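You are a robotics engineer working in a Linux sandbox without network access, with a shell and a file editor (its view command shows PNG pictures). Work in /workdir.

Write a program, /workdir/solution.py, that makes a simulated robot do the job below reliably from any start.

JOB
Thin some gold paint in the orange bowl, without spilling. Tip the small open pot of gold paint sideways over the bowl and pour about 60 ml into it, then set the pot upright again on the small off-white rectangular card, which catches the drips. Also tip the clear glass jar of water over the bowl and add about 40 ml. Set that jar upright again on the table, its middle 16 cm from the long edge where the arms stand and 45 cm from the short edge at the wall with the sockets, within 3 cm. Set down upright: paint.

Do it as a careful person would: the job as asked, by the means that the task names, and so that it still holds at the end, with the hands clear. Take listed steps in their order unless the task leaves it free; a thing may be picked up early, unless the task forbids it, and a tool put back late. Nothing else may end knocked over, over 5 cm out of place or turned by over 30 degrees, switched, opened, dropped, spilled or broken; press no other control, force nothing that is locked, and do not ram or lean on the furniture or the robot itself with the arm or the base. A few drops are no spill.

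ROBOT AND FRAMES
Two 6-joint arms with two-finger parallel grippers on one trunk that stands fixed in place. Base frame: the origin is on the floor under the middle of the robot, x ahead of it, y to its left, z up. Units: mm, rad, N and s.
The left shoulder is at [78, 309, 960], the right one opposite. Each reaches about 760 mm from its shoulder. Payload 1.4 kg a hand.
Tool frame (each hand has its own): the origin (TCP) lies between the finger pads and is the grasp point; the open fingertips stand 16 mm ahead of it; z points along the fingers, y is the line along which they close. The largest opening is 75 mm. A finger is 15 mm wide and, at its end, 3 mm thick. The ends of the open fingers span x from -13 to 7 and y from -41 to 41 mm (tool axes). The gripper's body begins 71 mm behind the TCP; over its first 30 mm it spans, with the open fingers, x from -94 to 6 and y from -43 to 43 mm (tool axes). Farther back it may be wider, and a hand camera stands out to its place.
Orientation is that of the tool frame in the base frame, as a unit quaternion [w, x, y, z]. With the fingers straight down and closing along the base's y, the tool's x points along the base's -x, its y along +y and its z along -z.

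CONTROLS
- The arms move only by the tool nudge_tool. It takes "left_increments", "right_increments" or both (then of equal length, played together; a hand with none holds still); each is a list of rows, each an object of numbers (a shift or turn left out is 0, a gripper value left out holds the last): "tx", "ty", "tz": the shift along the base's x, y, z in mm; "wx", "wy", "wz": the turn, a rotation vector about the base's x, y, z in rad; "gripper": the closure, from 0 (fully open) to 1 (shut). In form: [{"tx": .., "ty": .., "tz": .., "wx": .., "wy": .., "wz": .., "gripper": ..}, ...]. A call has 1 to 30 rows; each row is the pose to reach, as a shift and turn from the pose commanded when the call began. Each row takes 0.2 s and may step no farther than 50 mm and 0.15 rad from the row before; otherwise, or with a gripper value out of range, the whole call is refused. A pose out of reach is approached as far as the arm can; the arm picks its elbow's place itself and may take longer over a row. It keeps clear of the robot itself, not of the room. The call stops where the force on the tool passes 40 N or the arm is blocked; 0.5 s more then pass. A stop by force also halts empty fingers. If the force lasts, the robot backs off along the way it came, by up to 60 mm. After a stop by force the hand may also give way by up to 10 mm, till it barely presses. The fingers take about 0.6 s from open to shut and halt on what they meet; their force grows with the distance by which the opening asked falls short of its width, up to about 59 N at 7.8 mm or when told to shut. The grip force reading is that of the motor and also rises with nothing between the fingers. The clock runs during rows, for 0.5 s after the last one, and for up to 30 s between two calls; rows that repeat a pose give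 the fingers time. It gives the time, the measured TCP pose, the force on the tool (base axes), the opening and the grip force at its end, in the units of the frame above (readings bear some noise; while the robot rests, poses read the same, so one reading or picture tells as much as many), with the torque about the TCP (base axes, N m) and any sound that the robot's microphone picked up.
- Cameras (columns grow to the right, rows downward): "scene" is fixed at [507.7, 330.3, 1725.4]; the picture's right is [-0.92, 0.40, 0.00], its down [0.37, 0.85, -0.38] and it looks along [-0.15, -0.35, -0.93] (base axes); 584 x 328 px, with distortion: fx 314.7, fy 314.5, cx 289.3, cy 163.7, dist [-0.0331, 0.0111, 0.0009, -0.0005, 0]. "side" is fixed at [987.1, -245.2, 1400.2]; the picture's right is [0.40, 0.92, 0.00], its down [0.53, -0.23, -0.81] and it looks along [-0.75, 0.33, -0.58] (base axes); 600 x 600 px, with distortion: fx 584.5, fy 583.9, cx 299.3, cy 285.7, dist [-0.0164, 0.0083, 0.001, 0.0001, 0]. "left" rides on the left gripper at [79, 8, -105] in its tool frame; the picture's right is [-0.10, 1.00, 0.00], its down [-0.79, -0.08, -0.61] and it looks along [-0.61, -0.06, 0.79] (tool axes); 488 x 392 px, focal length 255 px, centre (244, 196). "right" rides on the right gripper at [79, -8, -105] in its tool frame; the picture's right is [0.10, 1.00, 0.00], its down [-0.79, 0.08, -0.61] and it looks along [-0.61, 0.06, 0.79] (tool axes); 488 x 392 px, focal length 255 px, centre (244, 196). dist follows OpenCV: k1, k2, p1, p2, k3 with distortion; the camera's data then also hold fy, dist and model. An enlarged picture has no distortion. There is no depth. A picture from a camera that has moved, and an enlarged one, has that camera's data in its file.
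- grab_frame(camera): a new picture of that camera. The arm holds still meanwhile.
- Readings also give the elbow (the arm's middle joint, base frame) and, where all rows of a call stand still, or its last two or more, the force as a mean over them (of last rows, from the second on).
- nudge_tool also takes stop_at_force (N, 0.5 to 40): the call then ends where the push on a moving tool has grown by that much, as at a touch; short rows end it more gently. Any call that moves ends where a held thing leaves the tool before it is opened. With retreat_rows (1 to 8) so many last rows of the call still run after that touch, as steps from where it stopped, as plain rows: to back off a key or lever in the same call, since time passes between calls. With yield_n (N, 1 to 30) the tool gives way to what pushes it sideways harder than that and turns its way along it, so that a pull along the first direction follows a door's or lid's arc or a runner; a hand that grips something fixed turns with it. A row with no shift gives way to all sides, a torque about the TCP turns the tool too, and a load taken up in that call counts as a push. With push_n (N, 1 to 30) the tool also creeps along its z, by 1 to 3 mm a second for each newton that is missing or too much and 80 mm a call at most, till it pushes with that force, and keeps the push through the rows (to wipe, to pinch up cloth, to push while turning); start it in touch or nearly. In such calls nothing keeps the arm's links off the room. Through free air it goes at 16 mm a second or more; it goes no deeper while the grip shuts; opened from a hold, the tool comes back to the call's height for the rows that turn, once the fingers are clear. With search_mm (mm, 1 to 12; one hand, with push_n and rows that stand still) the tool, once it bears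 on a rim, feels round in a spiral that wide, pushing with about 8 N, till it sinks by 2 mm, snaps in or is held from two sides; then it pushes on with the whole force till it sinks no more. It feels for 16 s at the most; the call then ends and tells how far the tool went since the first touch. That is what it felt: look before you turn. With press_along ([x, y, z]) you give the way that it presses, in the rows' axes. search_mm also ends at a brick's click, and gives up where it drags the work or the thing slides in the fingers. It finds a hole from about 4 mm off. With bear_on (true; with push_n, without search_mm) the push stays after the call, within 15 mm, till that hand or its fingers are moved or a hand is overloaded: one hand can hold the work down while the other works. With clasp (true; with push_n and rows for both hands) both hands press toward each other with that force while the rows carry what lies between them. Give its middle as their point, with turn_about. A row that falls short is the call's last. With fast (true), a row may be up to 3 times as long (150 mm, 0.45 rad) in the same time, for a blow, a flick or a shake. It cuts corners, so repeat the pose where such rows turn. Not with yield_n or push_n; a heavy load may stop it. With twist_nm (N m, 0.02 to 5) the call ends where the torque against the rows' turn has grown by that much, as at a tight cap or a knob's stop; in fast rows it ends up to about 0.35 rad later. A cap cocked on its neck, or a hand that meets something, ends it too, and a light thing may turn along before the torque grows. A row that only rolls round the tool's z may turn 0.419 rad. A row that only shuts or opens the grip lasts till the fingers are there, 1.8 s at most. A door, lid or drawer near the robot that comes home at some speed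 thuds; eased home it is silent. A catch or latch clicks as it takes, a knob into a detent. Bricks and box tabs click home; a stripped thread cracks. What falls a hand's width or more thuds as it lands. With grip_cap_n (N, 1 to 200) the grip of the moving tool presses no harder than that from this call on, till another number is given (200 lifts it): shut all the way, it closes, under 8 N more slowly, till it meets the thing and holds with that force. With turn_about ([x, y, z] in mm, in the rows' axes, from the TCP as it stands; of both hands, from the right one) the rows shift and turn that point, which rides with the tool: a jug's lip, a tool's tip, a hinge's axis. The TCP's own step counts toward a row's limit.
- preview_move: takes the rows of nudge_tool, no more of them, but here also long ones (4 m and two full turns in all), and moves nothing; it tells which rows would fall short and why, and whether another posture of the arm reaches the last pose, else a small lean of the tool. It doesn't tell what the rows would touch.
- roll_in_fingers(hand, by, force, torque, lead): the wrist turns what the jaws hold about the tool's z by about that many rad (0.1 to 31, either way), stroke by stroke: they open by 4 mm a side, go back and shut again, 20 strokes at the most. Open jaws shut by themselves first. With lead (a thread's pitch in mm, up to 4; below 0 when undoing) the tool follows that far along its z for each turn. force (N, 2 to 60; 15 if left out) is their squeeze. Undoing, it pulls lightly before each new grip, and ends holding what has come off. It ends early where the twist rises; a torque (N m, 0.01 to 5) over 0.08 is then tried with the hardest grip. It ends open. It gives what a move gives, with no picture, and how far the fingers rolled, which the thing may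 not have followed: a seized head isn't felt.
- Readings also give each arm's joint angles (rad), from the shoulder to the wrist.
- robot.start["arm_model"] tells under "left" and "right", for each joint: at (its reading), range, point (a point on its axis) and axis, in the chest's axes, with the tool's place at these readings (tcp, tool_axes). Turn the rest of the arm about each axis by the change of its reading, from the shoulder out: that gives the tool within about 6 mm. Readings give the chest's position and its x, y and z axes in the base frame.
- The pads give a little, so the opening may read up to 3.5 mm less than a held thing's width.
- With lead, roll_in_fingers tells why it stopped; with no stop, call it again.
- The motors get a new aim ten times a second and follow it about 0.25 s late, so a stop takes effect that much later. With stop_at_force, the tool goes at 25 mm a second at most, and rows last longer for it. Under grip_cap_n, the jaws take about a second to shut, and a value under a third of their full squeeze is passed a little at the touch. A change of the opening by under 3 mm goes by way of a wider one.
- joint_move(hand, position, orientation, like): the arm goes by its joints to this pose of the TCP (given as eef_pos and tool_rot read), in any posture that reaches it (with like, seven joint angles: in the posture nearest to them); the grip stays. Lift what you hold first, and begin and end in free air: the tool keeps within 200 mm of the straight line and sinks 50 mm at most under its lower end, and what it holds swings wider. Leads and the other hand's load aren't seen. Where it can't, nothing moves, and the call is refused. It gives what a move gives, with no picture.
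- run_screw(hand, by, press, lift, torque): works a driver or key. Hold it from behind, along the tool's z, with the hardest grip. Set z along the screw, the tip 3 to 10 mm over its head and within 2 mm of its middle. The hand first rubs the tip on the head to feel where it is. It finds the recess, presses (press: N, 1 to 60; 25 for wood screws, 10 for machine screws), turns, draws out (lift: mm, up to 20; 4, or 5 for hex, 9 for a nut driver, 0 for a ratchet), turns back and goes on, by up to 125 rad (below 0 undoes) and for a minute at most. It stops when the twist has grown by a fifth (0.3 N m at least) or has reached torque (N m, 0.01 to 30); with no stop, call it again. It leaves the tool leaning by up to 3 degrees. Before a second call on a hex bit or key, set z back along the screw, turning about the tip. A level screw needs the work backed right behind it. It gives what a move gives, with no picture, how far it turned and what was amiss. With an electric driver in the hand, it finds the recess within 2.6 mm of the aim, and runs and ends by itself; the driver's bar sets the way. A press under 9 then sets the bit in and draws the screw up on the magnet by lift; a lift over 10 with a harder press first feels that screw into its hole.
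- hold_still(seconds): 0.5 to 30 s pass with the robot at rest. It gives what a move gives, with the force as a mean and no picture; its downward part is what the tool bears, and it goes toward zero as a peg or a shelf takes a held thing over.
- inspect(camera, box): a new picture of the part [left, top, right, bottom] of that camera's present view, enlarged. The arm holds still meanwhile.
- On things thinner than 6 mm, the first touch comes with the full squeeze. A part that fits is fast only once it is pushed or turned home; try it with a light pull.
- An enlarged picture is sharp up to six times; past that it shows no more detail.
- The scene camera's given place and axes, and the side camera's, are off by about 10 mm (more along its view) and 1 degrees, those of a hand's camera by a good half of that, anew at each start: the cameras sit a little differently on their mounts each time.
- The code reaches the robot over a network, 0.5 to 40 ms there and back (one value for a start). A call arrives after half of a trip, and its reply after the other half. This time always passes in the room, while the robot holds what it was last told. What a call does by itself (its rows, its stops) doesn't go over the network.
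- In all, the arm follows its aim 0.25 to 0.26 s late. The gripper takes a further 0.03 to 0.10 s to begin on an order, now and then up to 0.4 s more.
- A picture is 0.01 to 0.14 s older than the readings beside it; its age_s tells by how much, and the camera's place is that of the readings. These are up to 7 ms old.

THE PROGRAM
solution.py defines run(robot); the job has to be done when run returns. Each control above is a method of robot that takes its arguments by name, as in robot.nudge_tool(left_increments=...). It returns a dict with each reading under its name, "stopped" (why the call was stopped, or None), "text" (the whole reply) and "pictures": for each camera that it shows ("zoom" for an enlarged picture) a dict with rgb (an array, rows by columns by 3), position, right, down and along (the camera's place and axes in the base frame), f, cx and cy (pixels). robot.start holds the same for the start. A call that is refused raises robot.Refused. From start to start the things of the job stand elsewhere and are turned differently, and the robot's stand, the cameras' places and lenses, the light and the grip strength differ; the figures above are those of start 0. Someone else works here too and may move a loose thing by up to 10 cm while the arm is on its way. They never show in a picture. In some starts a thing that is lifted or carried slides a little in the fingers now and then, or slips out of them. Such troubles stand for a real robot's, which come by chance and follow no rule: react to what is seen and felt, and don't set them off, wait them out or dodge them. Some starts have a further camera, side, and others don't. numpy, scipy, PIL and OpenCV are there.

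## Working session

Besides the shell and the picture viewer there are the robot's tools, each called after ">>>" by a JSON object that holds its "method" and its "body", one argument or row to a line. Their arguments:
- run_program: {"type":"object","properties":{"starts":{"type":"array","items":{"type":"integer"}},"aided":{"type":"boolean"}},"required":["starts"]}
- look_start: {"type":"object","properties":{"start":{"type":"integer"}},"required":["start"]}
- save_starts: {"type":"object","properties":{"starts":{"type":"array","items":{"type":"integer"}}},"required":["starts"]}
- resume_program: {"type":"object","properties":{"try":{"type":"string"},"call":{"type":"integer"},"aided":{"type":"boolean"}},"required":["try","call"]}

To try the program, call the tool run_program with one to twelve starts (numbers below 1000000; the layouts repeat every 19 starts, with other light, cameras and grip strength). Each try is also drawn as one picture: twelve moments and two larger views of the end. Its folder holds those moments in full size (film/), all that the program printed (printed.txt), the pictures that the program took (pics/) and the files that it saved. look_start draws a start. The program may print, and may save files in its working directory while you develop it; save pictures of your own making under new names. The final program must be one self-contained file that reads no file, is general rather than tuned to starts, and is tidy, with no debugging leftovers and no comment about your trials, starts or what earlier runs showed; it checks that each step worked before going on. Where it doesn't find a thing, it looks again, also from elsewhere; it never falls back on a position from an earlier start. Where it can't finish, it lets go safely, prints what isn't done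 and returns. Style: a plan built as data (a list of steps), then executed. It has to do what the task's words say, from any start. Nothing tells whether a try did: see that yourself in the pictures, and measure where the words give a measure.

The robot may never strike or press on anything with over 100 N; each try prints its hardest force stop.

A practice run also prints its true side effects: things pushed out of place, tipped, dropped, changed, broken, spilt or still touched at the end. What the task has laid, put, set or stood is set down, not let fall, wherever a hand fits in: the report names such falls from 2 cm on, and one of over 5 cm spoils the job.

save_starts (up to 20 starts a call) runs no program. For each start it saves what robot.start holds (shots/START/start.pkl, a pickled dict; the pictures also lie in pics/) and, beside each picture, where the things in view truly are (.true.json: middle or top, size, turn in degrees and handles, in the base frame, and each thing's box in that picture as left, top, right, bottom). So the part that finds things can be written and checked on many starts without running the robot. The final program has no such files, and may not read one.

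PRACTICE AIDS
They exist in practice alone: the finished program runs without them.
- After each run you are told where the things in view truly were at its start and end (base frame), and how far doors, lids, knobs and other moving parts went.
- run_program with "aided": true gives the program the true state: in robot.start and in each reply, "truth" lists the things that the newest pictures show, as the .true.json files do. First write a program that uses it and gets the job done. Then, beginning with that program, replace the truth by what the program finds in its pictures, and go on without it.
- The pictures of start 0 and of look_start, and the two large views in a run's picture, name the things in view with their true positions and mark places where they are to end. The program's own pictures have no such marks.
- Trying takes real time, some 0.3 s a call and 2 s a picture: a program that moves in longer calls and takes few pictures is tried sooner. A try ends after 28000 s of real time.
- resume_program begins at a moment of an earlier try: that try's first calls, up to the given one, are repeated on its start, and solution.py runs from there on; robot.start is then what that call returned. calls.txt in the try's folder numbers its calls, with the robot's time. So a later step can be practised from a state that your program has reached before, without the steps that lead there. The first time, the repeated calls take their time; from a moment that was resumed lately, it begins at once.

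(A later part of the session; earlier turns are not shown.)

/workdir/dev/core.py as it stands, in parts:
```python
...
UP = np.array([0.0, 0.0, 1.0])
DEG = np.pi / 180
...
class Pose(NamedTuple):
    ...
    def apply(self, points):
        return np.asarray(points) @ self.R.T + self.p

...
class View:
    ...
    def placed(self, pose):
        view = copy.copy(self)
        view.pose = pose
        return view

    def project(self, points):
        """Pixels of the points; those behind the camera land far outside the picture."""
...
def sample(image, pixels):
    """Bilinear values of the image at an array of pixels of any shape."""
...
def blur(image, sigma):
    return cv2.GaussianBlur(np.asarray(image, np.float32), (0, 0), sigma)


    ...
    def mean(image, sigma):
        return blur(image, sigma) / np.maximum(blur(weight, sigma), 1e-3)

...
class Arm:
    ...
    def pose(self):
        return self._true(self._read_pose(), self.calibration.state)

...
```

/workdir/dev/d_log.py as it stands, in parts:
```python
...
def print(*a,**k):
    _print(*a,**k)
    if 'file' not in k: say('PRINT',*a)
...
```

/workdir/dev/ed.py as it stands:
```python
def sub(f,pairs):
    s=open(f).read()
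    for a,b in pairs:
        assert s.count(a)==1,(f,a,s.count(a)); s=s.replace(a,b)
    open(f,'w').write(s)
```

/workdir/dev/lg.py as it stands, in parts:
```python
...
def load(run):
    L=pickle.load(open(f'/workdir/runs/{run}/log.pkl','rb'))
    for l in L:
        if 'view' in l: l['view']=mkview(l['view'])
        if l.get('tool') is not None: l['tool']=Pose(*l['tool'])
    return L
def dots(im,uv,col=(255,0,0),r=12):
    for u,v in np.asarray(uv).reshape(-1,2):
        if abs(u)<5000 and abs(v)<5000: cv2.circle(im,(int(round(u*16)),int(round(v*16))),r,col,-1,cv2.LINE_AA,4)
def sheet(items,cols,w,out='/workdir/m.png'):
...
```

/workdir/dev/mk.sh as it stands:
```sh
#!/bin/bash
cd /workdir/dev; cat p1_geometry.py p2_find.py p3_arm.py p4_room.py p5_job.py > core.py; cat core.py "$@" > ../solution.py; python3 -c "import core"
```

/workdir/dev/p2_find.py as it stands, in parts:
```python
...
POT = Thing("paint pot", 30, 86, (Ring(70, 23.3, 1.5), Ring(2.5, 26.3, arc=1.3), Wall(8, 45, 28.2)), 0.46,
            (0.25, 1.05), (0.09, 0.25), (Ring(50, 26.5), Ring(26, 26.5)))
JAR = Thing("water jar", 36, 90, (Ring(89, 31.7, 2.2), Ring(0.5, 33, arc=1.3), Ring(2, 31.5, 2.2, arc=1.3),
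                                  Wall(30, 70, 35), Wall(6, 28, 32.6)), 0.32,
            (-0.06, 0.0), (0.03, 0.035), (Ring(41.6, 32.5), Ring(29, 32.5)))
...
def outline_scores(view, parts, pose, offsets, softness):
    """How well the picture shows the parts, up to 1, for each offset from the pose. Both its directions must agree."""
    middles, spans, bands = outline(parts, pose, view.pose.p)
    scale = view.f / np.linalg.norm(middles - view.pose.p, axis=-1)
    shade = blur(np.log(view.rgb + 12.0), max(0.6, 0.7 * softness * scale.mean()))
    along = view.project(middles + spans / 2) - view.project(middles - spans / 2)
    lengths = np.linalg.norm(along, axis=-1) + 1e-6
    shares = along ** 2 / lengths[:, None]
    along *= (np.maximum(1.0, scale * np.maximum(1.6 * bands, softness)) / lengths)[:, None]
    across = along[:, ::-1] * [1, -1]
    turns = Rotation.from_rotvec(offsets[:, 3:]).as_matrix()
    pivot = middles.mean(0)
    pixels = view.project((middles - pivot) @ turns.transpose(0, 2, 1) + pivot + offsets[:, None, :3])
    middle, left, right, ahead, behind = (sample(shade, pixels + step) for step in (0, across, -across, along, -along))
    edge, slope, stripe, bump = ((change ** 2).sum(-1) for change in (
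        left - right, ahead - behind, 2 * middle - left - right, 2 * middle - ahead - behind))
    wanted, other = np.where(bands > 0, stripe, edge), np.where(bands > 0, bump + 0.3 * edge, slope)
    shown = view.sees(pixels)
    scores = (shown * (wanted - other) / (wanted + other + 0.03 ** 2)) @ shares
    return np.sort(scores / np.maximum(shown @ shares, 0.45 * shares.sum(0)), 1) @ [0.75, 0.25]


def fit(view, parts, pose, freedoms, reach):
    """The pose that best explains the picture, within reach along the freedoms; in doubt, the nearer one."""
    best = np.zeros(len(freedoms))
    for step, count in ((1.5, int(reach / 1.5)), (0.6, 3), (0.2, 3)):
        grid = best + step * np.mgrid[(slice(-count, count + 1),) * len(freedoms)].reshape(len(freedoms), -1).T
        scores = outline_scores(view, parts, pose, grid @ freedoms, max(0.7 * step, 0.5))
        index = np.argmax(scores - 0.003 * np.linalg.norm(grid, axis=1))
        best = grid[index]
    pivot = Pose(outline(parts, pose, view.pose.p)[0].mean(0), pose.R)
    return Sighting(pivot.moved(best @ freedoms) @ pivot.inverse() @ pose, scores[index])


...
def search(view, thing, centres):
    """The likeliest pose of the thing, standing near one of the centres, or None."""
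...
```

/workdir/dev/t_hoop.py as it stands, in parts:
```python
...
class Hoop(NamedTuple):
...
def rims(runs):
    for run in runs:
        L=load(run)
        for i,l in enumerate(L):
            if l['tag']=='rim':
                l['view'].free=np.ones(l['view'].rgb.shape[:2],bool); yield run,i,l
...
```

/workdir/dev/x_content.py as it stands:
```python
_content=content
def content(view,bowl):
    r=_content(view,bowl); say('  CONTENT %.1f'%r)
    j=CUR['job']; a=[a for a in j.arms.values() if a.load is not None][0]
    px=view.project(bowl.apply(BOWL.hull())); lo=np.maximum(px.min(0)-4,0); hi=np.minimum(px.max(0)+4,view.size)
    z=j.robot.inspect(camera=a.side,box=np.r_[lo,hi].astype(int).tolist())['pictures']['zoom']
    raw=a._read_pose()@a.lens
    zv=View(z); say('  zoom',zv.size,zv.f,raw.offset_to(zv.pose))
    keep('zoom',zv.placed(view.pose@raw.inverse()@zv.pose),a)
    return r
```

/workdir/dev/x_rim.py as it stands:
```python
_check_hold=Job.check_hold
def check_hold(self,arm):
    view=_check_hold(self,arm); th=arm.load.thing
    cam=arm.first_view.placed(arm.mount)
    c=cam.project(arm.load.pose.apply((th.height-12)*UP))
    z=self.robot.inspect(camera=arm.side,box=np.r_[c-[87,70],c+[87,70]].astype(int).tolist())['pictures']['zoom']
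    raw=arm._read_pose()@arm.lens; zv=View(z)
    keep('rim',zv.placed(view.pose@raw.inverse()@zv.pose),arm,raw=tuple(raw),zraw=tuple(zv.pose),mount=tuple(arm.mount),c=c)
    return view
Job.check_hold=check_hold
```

View /workdir/m.png

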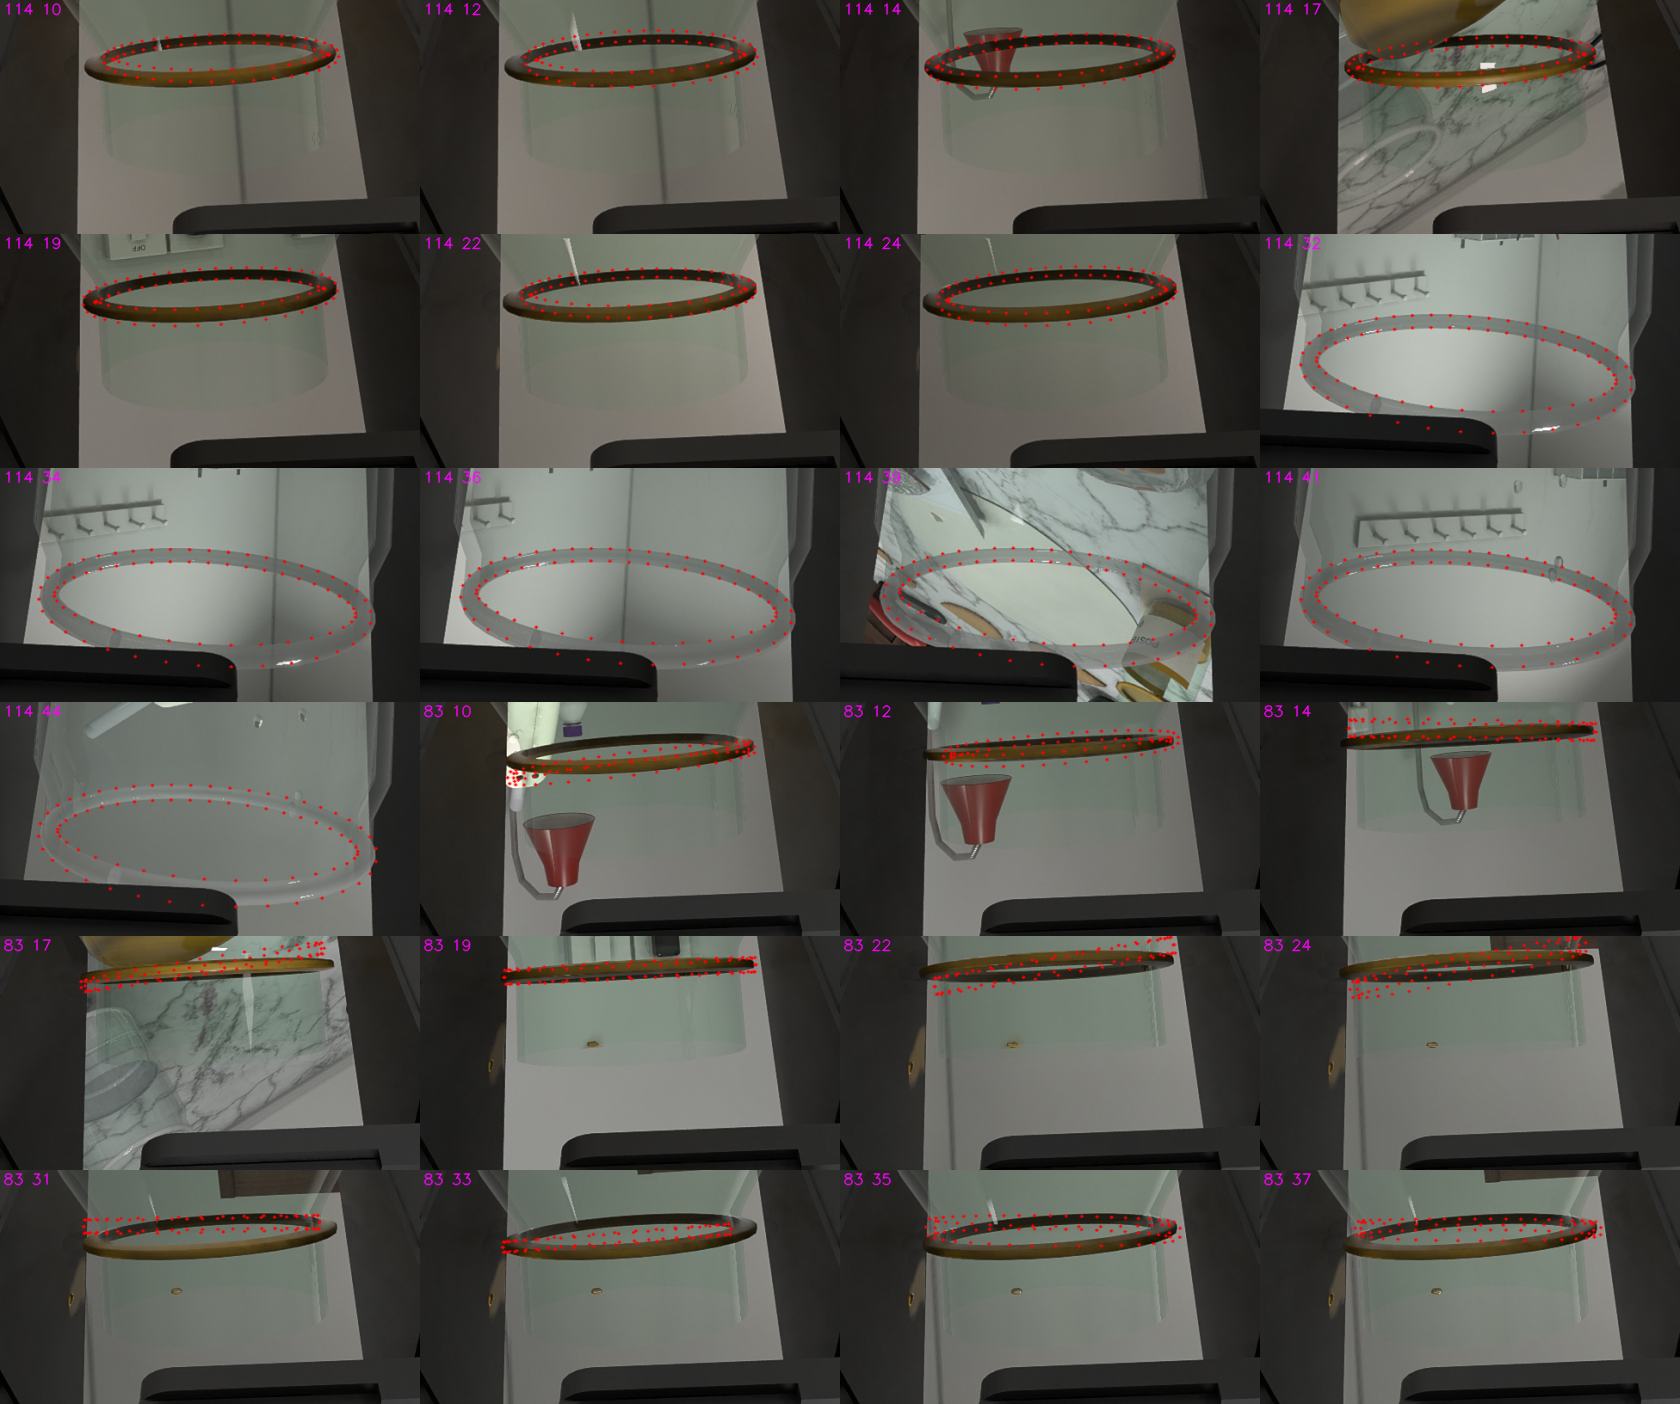

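```bash
cd /workdir/dev; python3 - <<'E'
from ed import sub
sub('p2_find.py',[
('''    """How well the picture shows the parts, up to 1, for each offset from the pose. Both its directions must agree."""''',
 '''    """How well the picture shows the parts' level and upright lines, up to 1, for each offset from the pose."""'''),
('''    return np.sort(scores / np.maximum(shown @ shares, 0.45 * shares.sum(0)), 1) @ [0.75, 0.25]''',
 '''    return scores / np.maximum(shown @ shares, 0.45 * shares.sum(0))'''),
('''        scores = outline_scores(view, parts, pose, grid @ freedoms, max(0.7 * step, 0.5))''',
 '''        scores = np.sort(outline_scores(view, parts, pose, grid @ freedoms, max(0.7 * step, 0.5))) @ [0.75, 0.25]'''),
])
E
./mk.sh d_log.py x_content.py x_rim.py; cat > t_hoop2.py <<'E'
from t_hoop import *
import re
def slid(v,hoop,held,soft=0.35):
    drops,turns=np.mgrid[-5:16:0.4,-3:15:0.5].reshape(2,-1)
    spins=-turns[:,None]*DEG*held.R[:,1]
    shifts=np.cross(spins,(hoop.height-44)*held.R[:,2])-drops[:,None]*held.R[:,2]
    sc=outline_scores(v,(hoop,),held,np.c_[shifts,spins],soft)[:,0]
    k=sc.argmax(); far=np.abs(turns-turns[k])>2.2; k2=np.where(far,sc,-1).argmax()
    return drops[k],turns[k],sc[k],turns[k2],sc[k2]
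if __name__=='__main__':
  for run in sys.argv[1:]:
    tr={}
    for l in open(f'../runs/{run}/log.txt'):
        m=re.search(r'look (\d+) (\S+) .*gap (\S+) ves \[(.*?)\] (\S+) \[\(\[(.*?)\], (\d+)\)',l)
        if m: tr[int(m[1])+1]='bel %s true %s dz %+.0f'%(m[5],m[7],float(m[6].split(',')[2])-float(m[4].split()[2]))
    for run,i,l in rims([run]):
        th=POT if l['load'][0]=='paint pot' else JAR; v=l['view']; held=l['tool']@Pose(*l['load'][1])
        t=time.time()
        r=[slid(v,h,held) for h in ((Hoop(70,24.2,2.4),Hoop(70,23.3,2.2)) if th is POT else (Hoop(89,31.7,3.2),))]
        print(run[9:],i,th.name[:1],' | '.join('drop %4.1f turn %4.1f %.2f (2nd %4.1f %.2f)'%x for x in r),tr.get(i),'%.2f'%(time.time()-t))
E
python3 t_hoop2.py 016_start83 016_start47 016_start126
```

```text
83 10 p drop  1.0 turn  1.5 0.89 (2nd  4.0 0.86) | drop  1.0 turn -0.5 0.92 (2nd  2.5 0.90) bel 0.0 true 0 dz +0 0.25
83 12 p drop  1.0 turn  6.0 0.91 (2nd  3.0 0.84) | drop  1.0 turn  6.0 0.92 (2nd  3.0 0.92) bel 1.4 true 2 dz +0 0.20
83 14 p drop  3.8 turn  4.5 0.95 (2nd  7.0 0.89) | drop  3.8 turn  4.0 0.93 (2nd  6.5 0.89) bel 1.0 true 6 dz -0 0.20
83 17 p drop  3.4 turn  4.5 0.88 (2nd  7.5 0.79) | drop  3.4 turn  4.5 0.91 (2nd  7.0 0.87) bel 43.8 true 39 dz -1 0.22
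83 19 p drop  5.0 turn  3.5 0.92 (2nd  7.5 0.87) | drop  4.6 turn  2.5 0.91 (2nd  7.0 0.90) bel 1.2 true 6 dz -1 0.21
83 22 p drop  5.8 turn  1.0 0.92 (2nd  4.5 0.89) | drop  5.8 turn  1.0 0.93 (2nd -1.5 0.91) bel 0.3 true 9 dz -2 0.22
83 24 p drop  5.0 turn  1.5 0.92 (2nd  8.0 0.88) | drop  5.0 turn -1.0 0.92 (2nd  1.5 0.92) bel 0.6 true 8 dz -3 0.24
83 31 p drop -1.4 turn  0.5 0.94 (2nd 12.0 0.84) | drop -1.4 turn -0.5 0.93 (2nd 12.0 0.86) bel 0.0 true 0 dz +2 0.22
83 33 p drop -1.8 turn  0.5 0.95 (2nd 11.5 0.81) | drop -1.8 turn -1.0 0.92 (2nd  1.5 0.86) bel 0.8 true 1 dz +4 0.21
83 35 p drop -1.8 turn  0.5 0.94 (2nd  5.0 0.81) | drop -1.8 turn -0.5 0.93 (2nd  4.0 0.84) bel 0.1 true 0 dz +4 0.21
83 37 p drop -1.8 turn  1.0 0.93 (2nd 11.5 0.83) | drop -1.8 turn -1.0 0.93 (2nd  1.5 0.87) bel 0.1 true 0 dz +4 0.22
83 45 w drop  1.0 turn  0.0 0.57 (2nd 13.0 0.48) bel 0.0 true 0 dz +0 0.11
83 47 w drop  1.0 turn  0.5 0.62 (2nd -2.0 0.49) bel 1.6 true 2 dz +1 0.12
83 49 w drop  2.2 turn  0.5 0.61 (2nd 13.0 0.51) bel 1.1 true 1 dz +1 0.12
83 52 w drop  1.0 turn  0.5 0.64 (2nd -3.0 0.47) bel 43.2 true 43 dz +1 0.11
83 54 w drop  2.2 turn  0.5 0.67 (2nd -2.0 0.60) bel 1.4 true 1 dz +1 0.11
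83 57 w drop  3.0 turn  0.5 0.64 (2nd -2.0 0.53) bel 0.5 true 0 dz +0 0.12
47 10 p drop -1.0 turn  0.5 0.91 (2nd  4.5 0.84) | drop -1.4 turn  0.0 0.91 (2nd  3.5 0.87) bel 0.0 true 0 dz +0 0.25
47 12 p drop -1.8 turn  0.5 0.92 (2nd  4.0 0.83) | drop -1.8 turn  0.0 0.93 (2nd  4.0 0.87) bel 1.5 true 1 dz -0 0.26
47 14 p drop -1.0 turn  0.5 0.93 (2nd  5.0 0.86) | drop -1.0 turn  0.0 0.96 (2nd  4.0 0.88) bel 1.1 true 1 dz +0 0.23
47 17 p drop -1.8 turn  0.5 0.72 (2nd 11.0 0.71) | drop -4.2 turn  7.5 0.77 (2nd  0.0 0.76) bel 43.6 true 43 dz +0 0.27
47 19 p drop -1.4 turn  8.0 0.89 (2nd  3.0 0.88) | drop -0.2 turn  2.0 0.90 (2nd  5.0 0.89) bel 1.1 true 3 dz -1 0.26
47 22 p drop -0.6 turn  2.5 0.94 (2nd 10.5 0.89) | drop -1.0 turn  2.0 0.94 (2nd  5.0 0.92) bel 0.7 true 4 dz -0 0.27
47 25 p drop -1.0 turn  3.0 0.92 (2nd  6.0 0.90) | drop -1.4 turn  1.5 0.95 (2nd  4.0 0.90) bel 0.1 true 3 dz -1 0.26
47 27 p drop -0.2 turn  3.0 0.93 (2nd 10.5 0.90) | drop -0.6 turn  1.5 0.94 (2nd  8.5 0.91) bel 0.2 true 3 dz -1 0.26
47 35 w drop -0.6 turn  0.5 0.70 (2nd -2.5 0.47) bel 0.1 true 0 dz +0 0.12
47 37 w drop  1.4 turn  0.5 0.65 (2nd -3.0 0.49) bel 2.1 true 2 dz -2 0.12
47 39 w drop  1.0 turn  1.0 0.74 (2nd -3.0 0.55) bel 1.2 true 0 dz -2 0.12
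47 42 w drop  1.0 turn  1.5 0.61 (2nd -1.5 0.51) bel 43.9 true 43 dz -4 0.13
47 44 w drop  0.6 turn  0.5 0.80 (2nd  3.0 0.62) bel 1.7 true 1 dz -2 0.13
47 47 w drop  1.8 turn  0.5 0.68 (2nd -2.5 0.54) bel 1.2 true 1 dz -2 0.13
126 10 p drop -0.2 turn  0.5 0.93 (2nd  3.5 0.88) | drop -0.2 turn -0.5 0.94 (2nd  3.0 0.91) bel 0.0 true 0 dz +0 0.22
126 12 p drop -0.2 turn  0.5 0.91 (2nd  3.5 0.87) | drop -0.2 turn  0.0 0.94 (2nd  3.5 0.91) bel 1.2 true 1 dz -2 0.21
126 14 p drop -0.2 turn  0.0 0.93 (2nd  3.5 0.88) | drop -0.2 turn  0.0 0.92 (2nd  3.5 0.89) bel 0.9 true 1 dz -0 0.22
126 17 p drop -0.6 turn  1.0 0.83 (2nd  6.5 0.82) | drop -1.8 turn  3.5 0.88 (2nd 12.0 0.87) bel 43.6 true 43 dz -0 0.24
126 19 p drop  0.2 turn  0.5 0.90 (2nd  4.0 0.90) | drop -0.2 turn -0.5 0.90 (2nd  4.0 0.90) bel 1.1 true 1 dz -1 0.24
126 22 p drop -0.2 turn  0.0 0.93 (2nd 12.0 0.90) | drop -1.0 turn  3.5 0.94 (2nd -1.0 0.94) bel 1.1 true 1 dz -1 0.21
126 24 p drop -0.6 turn -0.5 0.93 (2nd  3.0 0.90) | drop -0.6 turn -1.0 0.93 (2nd  3.0 0.93) bel 0.4 true 1 dz -0 0.20
126 32 w drop  0.2 turn  0.0 0.69 (2nd -3.0 0.55) bel 0.1 true 0 dz +0 0.11
126 34 w drop  0.2 turn  0.0 0.73 (2nd -2.5 0.53) bel 1.5 true 2 dz -0 0.11
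126 36 w drop -0.6 turn -1.0 0.68 (2nd  1.5 0.60) bel 1.1 true 1 dz -0 0.13
126 39 w drop -0.6 turn  0.0 0.69 (2nd -2.5 0.51) bel 43.3 true 43 dz -1 0.11
126 41 w drop  1.4 turn  2.0 0.70 (2nd -0.5 0.64) bel 1.1 true 1 dz -2 0.11
126 44 w drop  1.8 turn  2.0 0.75 (2nd  5.0 0.55) bel 0.3 true 2 dz -0 0.11
```

```bash
cd /workdir/dev; cat > t_hoop3.py <<'E'
from t_hoop import *
import re
def slid(v,hoop,held,sat=0.5,sig=1.0):
    height,radius,thick=hoop
    shade=blur(np.log(v.rgb+12.0),sig)
    g=np.linalg.norm(np.gradient(shade,axis=0),axis=-1); g=(g/(g+sat*np.percentile(g,95))).astype(np.float32)
    drops,turns=np.mgrid[-5:16:0.2,-3:15:0.5].reshape(2,-1)
    ang=np.r_[np.linspace(-1,1,15),np.pi+np.linspace(-1,1,15)]
    ring=np.c_[radius*np.cos(ang),radius*np.sin(ang),np.full(30,height-44.)]
    R=Rotation.from_rotvec(np.outer(-turns*DEG,[0,1,0])).as_matrix()
    pts=ring@R.transpose(0,2,1)+(44-drops)[:,None,None]*UP
    pts=np.concatenate([pts+thick/2*UP,pts-thick/2*UP],1)
    sc=sample(g,v.project(held.apply(pts))).mean(1)
    k=sc.argmax(); far=np.abs(turns-turns[k])>2.2; k2=np.where(far,sc,-1).argmax()
    return drops[k],turns[k],sc[k],turns[k2],sc[k2]
def truths(run):
    tr={}
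    for l in open(f'../runs/{run}/log.txt'):
        m=re.search(r'look (\d+) (\S+) .*gap (\S+) ves \[(.*?)\] (\S+) \[\(\[(.*?)\], (\d+)\)',l)
        if m: tr[int(m[1])+1]='bel %s true %s dz %+.0f'%(m[5],m[7],float(m[6].split(',')[2])-float(m[4].split()[2]))
    return tr
if __name__=='__main__':
  for run in sys.argv[1:]:
    tr=truths(run)
    for run,i,l in rims([run]):
        th=POT if l['load'][0]=='paint pot' else JAR; v=l['view']; held=l['tool']@Pose(*l['load'][1])
        t=time.time()
        r=[slid(v,h,held,s) for h,s in ((((70,24,2.4),1),((70,24,2.1),1)) if th is POT else (((89,31.7,3.2),0.3),((89,31.7,2.8),0.3)))]
        print(run[9:],i,th.name[:1],' | '.join('drop %4.1f turn %4.1f %.2f (2nd %4.1f %.2f)'%x for x in r),tr.get(i))
E
python3 t_hoop3.py 016_start83 016_start47 016_start126
```

```text
83 10 p drop  1.0 turn  0.5 0.62 (2nd  3.0 0.51) | drop  1.0 turn  0.5 0.61 (2nd -2.5 0.51) bel 0.0 true 0 dz +0
83 12 p drop  1.6 turn  4.0 0.52 (2nd  8.0 0.51) | drop  1.6 turn  4.0 0.55 (2nd  6.5 0.47) bel 1.4 true 2 dz +0
83 14 p drop  3.8 turn  4.0 0.52 (2nd  6.5 0.49) | drop  3.2 turn  6.5 0.52 (2nd  4.0 0.48) bel 1.0 true 6 dz -0
83 17 p drop  3.2 turn  5.0 0.61 (2nd 10.0 0.48) | drop  2.8 turn  7.0 0.58 (2nd  4.5 0.54) bel 43.8 true 39 dz -1
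83 19 p drop  4.8 turn  4.0 0.56 (2nd  6.5 0.50) | drop  4.0 turn  7.0 0.53 (2nd  4.5 0.51) bel 1.2 true 6 dz -1
83 22 p drop  4.8 turn  8.0 0.59 (2nd  0.5 0.53) | drop  4.8 turn  8.0 0.60 (2nd  5.5 0.57) bel 0.3 true 9 dz -2
83 24 p drop  4.0 turn  8.0 0.56 (2nd  0.5 0.51) | drop  4.2 turn  8.0 0.57 (2nd  5.5 0.54) bel 0.6 true 8 dz -3
83 31 p drop -1.2 turn  0.5 0.57 (2nd -3.0 0.47) | drop -1.2 turn  0.5 0.56 (2nd -2.5 0.48) bel 0.0 true 0 dz +2
83 33 p drop -1.6 turn  1.0 0.64 (2nd -2.5 0.49) | drop -1.6 turn  0.5 0.59 (2nd -2.5 0.48) bel 0.8 true 1 dz +4
83 35 p drop -1.4 turn  1.0 0.66 (2nd -2.5 0.49) | drop -1.4 turn  0.5 0.60 (2nd -2.5 0.49) bel 0.1 true 0 dz +4
83 37 p drop -1.6 turn  0.5 0.65 (2nd -3.0 0.50) | drop -1.6 turn  0.5 0.59 (2nd -2.5 0.49) bel 0.1 true 0 dz +4
83 45 w drop  1.2 turn  0.5 0.52 (2nd -2.5 0.47) | drop  1.2 turn  1.5 0.47 (2nd -1.0 0.44) bel 0.0 true 0 dz +0
83 47 w drop  1.2 turn  0.5 0.50 (2nd -2.5 0.44) | drop  1.4 turn  0.5 0.47 (2nd -2.5 0.41) bel 1.6 true 2 dz +1
83 49 w drop  2.4 turn  0.0 0.51 (2nd 13.0 0.44) | drop  2.6 turn  0.0 0.49 (2nd 13.0 0.45) bel 1.1 true 1 dz +1
83 52 w drop  1.2 turn  0.5 0.61 (2nd -2.0 0.53) | drop  1.2 turn  0.5 0.54 (2nd -3.0 0.48) bel 43.2 true 43 dz +1
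83 54 w drop  2.2 turn  0.5 0.57 (2nd -2.0 0.52) | drop  2.4 turn  1.0 0.52 (2nd -2.5 0.47) bel 1.4 true 1 dz +1
83 57 w drop  3.0 turn  0.5 0.43 (2nd 12.5 0.43) | drop -4.2 turn 13.5 0.44 (2nd  1.0 0.43) bel 0.5 true 0 dz +0
47 10 p drop -1.2 turn  0.5 0.69 (2nd  3.5 0.56) | drop -1.2 turn  0.5 0.61 (2nd  3.5 0.55) bel 0.0 true 0 dz +0
47 12 p drop -1.6 turn  0.5 0.68 (2nd  4.0 0.55) | drop -1.6 turn  0.5 0.62 (2nd  3.5 0.54) bel 1.5 true 1 dz -0
47 14 p drop -0.8 turn  0.5 0.71 (2nd  3.5 0.56) | drop -0.8 turn  0.5 0.64 (2nd  3.5 0.55) bel 1.1 true 1 dz +0
47 17 p drop -1.8 turn  0.5 0.53 (2nd  3.5 0.43) | drop -1.8 turn  0.5 0.47 (2nd  3.5 0.41) bel 43.6 true 43 dz +0
47 19 p drop -0.2 turn  3.0 0.64 (2nd  5.5 0.56) | drop -0.2 turn  3.0 0.61 (2nd  5.5 0.56) bel 1.1 true 3 dz -1
47 22 p drop -0.8 turn  3.0 0.63 (2nd  5.5 0.57) | drop -0.8 turn  3.0 0.61 (2nd  5.5 0.58) bel 0.7 true 4 dz -0
47 25 p drop -1.2 turn  3.0 0.64 (2nd  5.5 0.56) | drop -1.2 turn  3.0 0.62 (2nd  5.5 0.57) bel 0.1 true 3 dz -1
47 27 p drop -0.6 turn  3.0 0.64 (2nd  5.5 0.55) | drop -0.6 turn  3.0 0.60 (2nd  5.5 0.57) bel 0.2 true 3 dz -1
47 35 w drop -0.4 turn  0.5 0.48 (2nd -2.0 0.38) | drop -0.2 turn  1.0 0.42 (2nd -2.0 0.38) bel 0.1 true 0 dz +0
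47 37 w drop  1.2 turn  0.5 0.50 (2nd -3.0 0.40) | drop  1.0 turn  0.0 0.49 (2nd -3.0 0.41) bel 2.1 true 2 dz -2
47 39 w drop  1.2 turn  1.0 0.56 (2nd -3.0 0.47) | drop  0.8 turn  0.0 0.53 (2nd  2.5 0.49) bel 1.2 true 0 dz -2
47 42 w drop  0.8 turn  1.0 0.57 (2nd -3.0 0.48) | drop -2.0 turn  1.5 0.48 (2nd -2.0 0.48) bel 43.9 true 43 dz -4
47 44 w drop  0.6 turn  1.0 0.53 (2nd -3.0 0.47) | drop  1.0 turn  0.5 0.47 (2nd -3.0 0.43) bel 1.7 true 1 dz -2
47 47 w drop  1.6 turn  0.5 0.46 (2nd -3.0 0.40) | drop  1.4 turn  0.0 0.46 (2nd -3.0 0.41) bel 1.2 true 1 dz -2
126 10 p drop -0.2 turn  0.5 0.69 (2nd  3.0 0.52) | drop -0.2 turn  0.5 0.62 (2nd  3.5 0.52) bel 0.0 true 0 dz +0
126 12 p drop -0.2 turn  0.5 0.67 (2nd  3.0 0.52) | drop -0.2 turn  0.5 0.60 (2nd  3.5 0.51) bel 1.2 true 1 dz -2
126 14 p drop  0.0 turn  0.5 0.67 (2nd  3.0 0.51) | drop  0.0 turn  0.5 0.61 (2nd  3.0 0.51) bel 0.9 true 1 dz -0
126 17 p drop -0.8 turn  1.0 0.62 (2nd  4.0 0.49) | drop -0.8 turn  1.0 0.55 (2nd  4.0 0.52) bel 43.6 true 43 dz -0
126 19 p drop  0.2 turn  0.5 0.64 (2nd  3.0 0.52) | drop  0.2 turn  0.5 0.55 (2nd  3.5 0.53) bel 1.1 true 1 dz -1
126 22 p drop  0.2 turn  0.5 0.71 (2nd  3.5 0.55) | drop  0.2 turn  0.5 0.61 (2nd  3.5 0.58) bel 1.1 true 1 dz -1
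126 24 p drop -0.4 turn  0.5 0.66 (2nd  3.5 0.52) | drop -0.4 turn  0.5 0.58 (2nd  3.5 0.54) bel 0.4 true 1 dz -0
126 32 w drop  0.4 turn  0.5 0.53 (2nd -2.0 0.46) | drop  0.6 turn  0.5 0.47 (2nd -2.0 0.42) bel 0.1 true 0 dz +0
126 34 w drop  0.4 turn  0.5 0.56 (2nd -2.0 0.47) | drop  0.6 turn  0.5 0.47 (2nd -2.0 0.41) bel 1.5 true 2 dz -0
126 36 w drop  0.6 turn  0.5 0.53 (2nd -2.5 0.46) | drop  0.6 turn  0.5 0.51 (2nd -2.5 0.44) bel 1.1 true 1 dz -0
126 39 w drop -0.4 turn  0.5 0.50 (2nd -2.5 0.45) | drop -0.4 turn  1.0 0.45 (2nd -2.0 0.44) bel 43.3 true 43 dz -1
126 41 w drop  1.4 turn  2.0 0.54 (2nd -1.0 0.50) | drop  1.6 turn  2.0 0.58 (2nd -2.0 0.49) bel 1.1 true 1 dz -2
126 44 w drop  1.6 turn  2.0 0.50 (2nd -1.0 0.39) | drop  1.8 turn  2.0 0.50 (2nd -2.0 0.39) bel 0.3 true 2 dz -0
```

```bash
cd /workdir/dev; cp -r /workdir/dev/p*.py /workdir/dev_bak1/ 2>/dev/null; python3 - <<'E'
from ed import sub
sub('p2_find.py',[
('''    """How well the picture shows the parts' level and upright lines, up to 1, for each offset from the pose."""''',
 '''    """How well the picture shows the parts, up to 1, for each offset from the pose. Both its directions must agree."""'''),
('''    return scores / np.maximum(shown @ shares, 0.45 * shares.sum(0))''',
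 '''    return np.sort(scores / np.maximum(shown @ shares, 0.45 * shares.sum(0)), 1) @ [0.75, 0.25]'''),
('''        scores = np.sort(outline_scores(view, parts, pose, grid @ freedoms, max(0.7 * step, 0.5))) @ [0.75, 0.25]''',
 '''        scores = outline_scores(view, parts, pose, grid @ freedoms, max(0.7 * step, 0.5))'''),
])
E
./mk.sh d_log.py; cat > t_hoop4.py <<'E'
from t_hoop3 import *
def masked(L,i):
    l=L[i]; v=l['view']; w=L[i-1]['view']
    M=(v.K@np.linalg.inv(w.K))[:2]
    v.free=cv2.warpAffine(w.free.astype(np.uint8),M,tuple(map(int,v.size)))>0
    return v.placed(Pose(*l['mount']))
def slid(v,hoop,held,sat=0.5,arc=1.1,mask=True,pen=0.003):
    height,radius,thick=hoop
    shade=blur(np.log(v.rgb+12.0),1.0)
    g=np.linalg.norm(np.gradient(shade,axis=0),axis=-1); g=(g/(g+sat*np.percentile(g,95))).astype(np.float32)
    if mask: g[~v.free]=np.median(g)*0+0.3
    drops,turns=np.mgrid[-5:16:0.2,-8:13:0.5].reshape(2,-1)
    ang=np.r_[np.linspace(-arc,arc,15),np.pi+np.linspace(-arc,arc,15)]
    ring=np.c_[radius*np.cos(ang),radius*np.sin(ang),np.full(30,height-44.)]
    R=Rotation.from_rotvec(np.outer(-turns*DEG,[0,1,0])).as_matrix()
    pts=ring@R.transpose(0,2,1)+(44-drops)[:,None,None]*UP
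    pts=np.concatenate([pts+thick/2*UP,pts-thick/2*UP],1)
    px=v.project(held.apply(pts))
    sc=sample(g,px).mean(1)-pen*np.hypot(drops,turns)
    k=sc.argmax(); far=np.abs(turns-turns[k])>2.2; k2=np.where(far,sc,-1).argmax()
    return drops[k],turns[k],sc[k],turns[k2],sc[k2],px[k]
if __name__=='__main__':
  items=[]
  for run in sys.argv[1:]:
    tr=truths(run); L=load(run)
    for i,l in enumerate(L):
        if l['tag']!='rim' or l['side']!='right': continue
        v=masked(L,i); held=Pose(*l['load'][1])
        r=[slid(v,(89,31.5,3.2),held,0.3,mask=m) for m in (True,False)]
        print(run[9:],i,' | '.join('drop %4.1f turn %4.1f %.2f (2nd %4.1f %.2f)'%x[:5] for x in r),tr.get(i))
        im=v.rgb.copy(); im[~v.free]=im[~v.free]*[1,1,0.6]; dots(im,r[0][5],r=20); items.append((f'{run[9:]} {i}',im[120:]))
  sheet(items,6,290)
E
python3 t_hoop4.py $(cd ../runs; ls -d 016_*)
```

```text
114 32 drop -0.4 turn  0.5 0.50 (2nd -2.0 0.45) | drop -0.8 turn  0.0 0.55 (2nd -2.5 0.41) bel 0.0 true 0 dz -0
114 34 drop -0.4 turn  0.5 0.49 (2nd -2.0 0.45) | drop -0.8 turn  0.0 0.57 (2nd -2.5 0.41) bel 1.6 true 2 dz -0
114 36 drop -0.4 turn  0.5 0.49 (2nd -2.0 0.46) | drop -0.8 turn  0.0 0.58 (2nd -2.5 0.45) bel 1.0 true 1 dz +0
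114 39 drop -0.2 turn  1.0 0.47 (2nd -1.5 0.43) | drop -0.8 turn  0.0 0.52 (2nd  3.5 0.47) bel 43.2 true 43 dz -0
114 41 drop -1.2 turn -0.5 0.49 (2nd  2.0 0.44) | drop -0.8 turn  0.0 0.60 (2nd -2.5 0.44) bel 1.0 true 1 dz -0
114 44 drop -0.4 turn  1.0 0.45 (2nd -1.5 0.42) | drop -1.0 turn  0.0 0.52 (2nd -4.0 0.43) bel 0.3 true 0 dz -0
126 32 drop -0.6 turn -0.5 0.51 (2nd -3.0 0.45) | drop -0.2 turn  0.0 0.56 (2nd -2.5 0.44) bel 0.1 true 0 dz +0
126 34 drop -0.6 turn -0.5 0.51 (2nd -3.0 0.45) | drop -0.2 turn  0.0 0.57 (2nd -2.5 0.44) bel 1.5 true 2 dz -0
126 36 drop -0.4 turn  0.0 0.48 (2nd -2.5 0.44) | drop -0.2 turn  0.0 0.55 (2nd -3.0 0.45) bel 1.1 true 1 dz -0
126 39 drop -0.4 turn  0.0 0.45 (2nd  2.5 0.41) | drop -0.4 turn  0.0 0.52 (2nd  2.5 0.46) bel 43.3 true 43 dz -1
126 41 drop -0.2 turn  0.5 0.47 (2nd  3.0 0.43) | drop  0.6 turn  2.0 0.57 (2nd -1.0 0.48) bel 1.1 true 1 dz -2
126 44 drop  0.0 turn  1.0 0.40 (2nd -1.5 0.37) | drop  0.6 turn  2.0 0.49 (2nd -1.0 0.39) bel 0.3 true 2 dz -0
47 35 drop  0.6 turn  0.0 0.42 (2nd -2.5 0.36) | drop  1.2 turn  1.0 0.45 (2nd -1.5 0.37) bel 0.1 true 0 dz +0
47 37 drop  2.6 turn  1.0 0.45 (2nd -1.5 0.40) | drop  2.6 turn  1.0 0.52 (2nd -3.0 0.41) bel 2.1 true 2 dz -2
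47 39 drop  2.8 turn  1.5 0.46 (2nd -1.0 0.42) | drop  2.6 turn  1.0 0.55 (2nd -3.0 0.45) bel 1.2 true 0 dz -2
47 42 drop  2.8 turn  1.0 0.50 (2nd -1.5 0.42) | drop  2.8 turn  1.0 0.56 (2nd -1.5 0.47) bel 43.9 true 43 dz -4
47 44 drop  2.8 turn  1.5 0.47 (2nd -1.0 0.44) | drop  2.8 turn  1.0 0.53 (2nd -2.5 0.49) bel 1.7 true 1 dz -2
47 47 drop  2.8 turn  1.5 0.44 (2nd -1.0 0.40) | drop  2.6 turn  1.0 0.50 (2nd -3.0 0.41) bel 1.2 true 1 dz -2
83 45 drop  0.4 turn -0.5 0.44 (2nd  2.0 0.42) | drop  0.8 turn  0.5 0.50 (2nd -2.0 0.44) bel 0.0 true 0 dz +0
83 47 drop  0.0 turn -1.5 0.42 (2nd  1.0 0.41) | drop  0.8 turn  0.0 0.51 (2nd  2.5 0.42) bel 1.6 true 2 dz +1
83 49 drop  0.8 turn  0.0 0.40 (2nd -2.5 0.39) | drop  0.6 turn  0.0 0.51 (2nd -5.0 0.41) bel 1.1 true 1 dz +1
83 52 drop  1.0 turn  1.0 0.47 (2nd -1.5 0.46) | drop  0.6 turn  0.0 0.58 (2nd -2.5 0.49) bel 43.2 true 43 dz +1
83 54 drop  0.8 turn  0.5 0.49 (2nd -2.0 0.45) | drop  0.6 turn  0.0 0.59 (2nd  4.0 0.43) bel 1.4 true 1 dz +1
83 57 drop  1.2 turn  0.5 0.39 (2nd -2.0 0.37) | drop  1.0 turn  0.5 0.43 (2nd -2.0 0.39) bel 0.5 true 0 dz +0
96 32 drop  0.8 turn  0.0 0.45 (2nd -2.5 0.41) | drop  0.8 turn  0.0 0.55 (2nd  3.5 0.37) bel 0.0 true 0 dz +0
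96 34 drop  0.6 turn -0.5 0.42 (2nd  2.5 0.39) | drop  0.8 turn  0.0 0.51 (2nd  3.5 0.36) bel 1.8 true 2 dz +2
96 36 drop  0.6 turn -0.5 0.40 (2nd  2.0 0.38) | drop  0.8 turn  0.0 0.48 (2nd  3.5 0.38) bel 0.8 true 1 dz +2
96 39 drop  0.8 turn  0.0 0.46 (2nd  3.0 0.44) | drop  0.8 turn  0.0 0.58 (2nd  3.0 0.45) bel 43.6 true 43 dz +2
96 41 drop  0.8 turn  0.0 0.46 (2nd -2.5 0.42) | drop  0.8 turn  0.0 0.55 (2nd -2.5 0.42) bel 1.1 true 1 dz +2
96 44 drop  0.8 turn  0.0 0.38 (2nd -2.5 0.35) | drop  0.8 turn  0.0 0.43 (2nd -2.5 0.35) bel 0.5 true 1 dz +1
```

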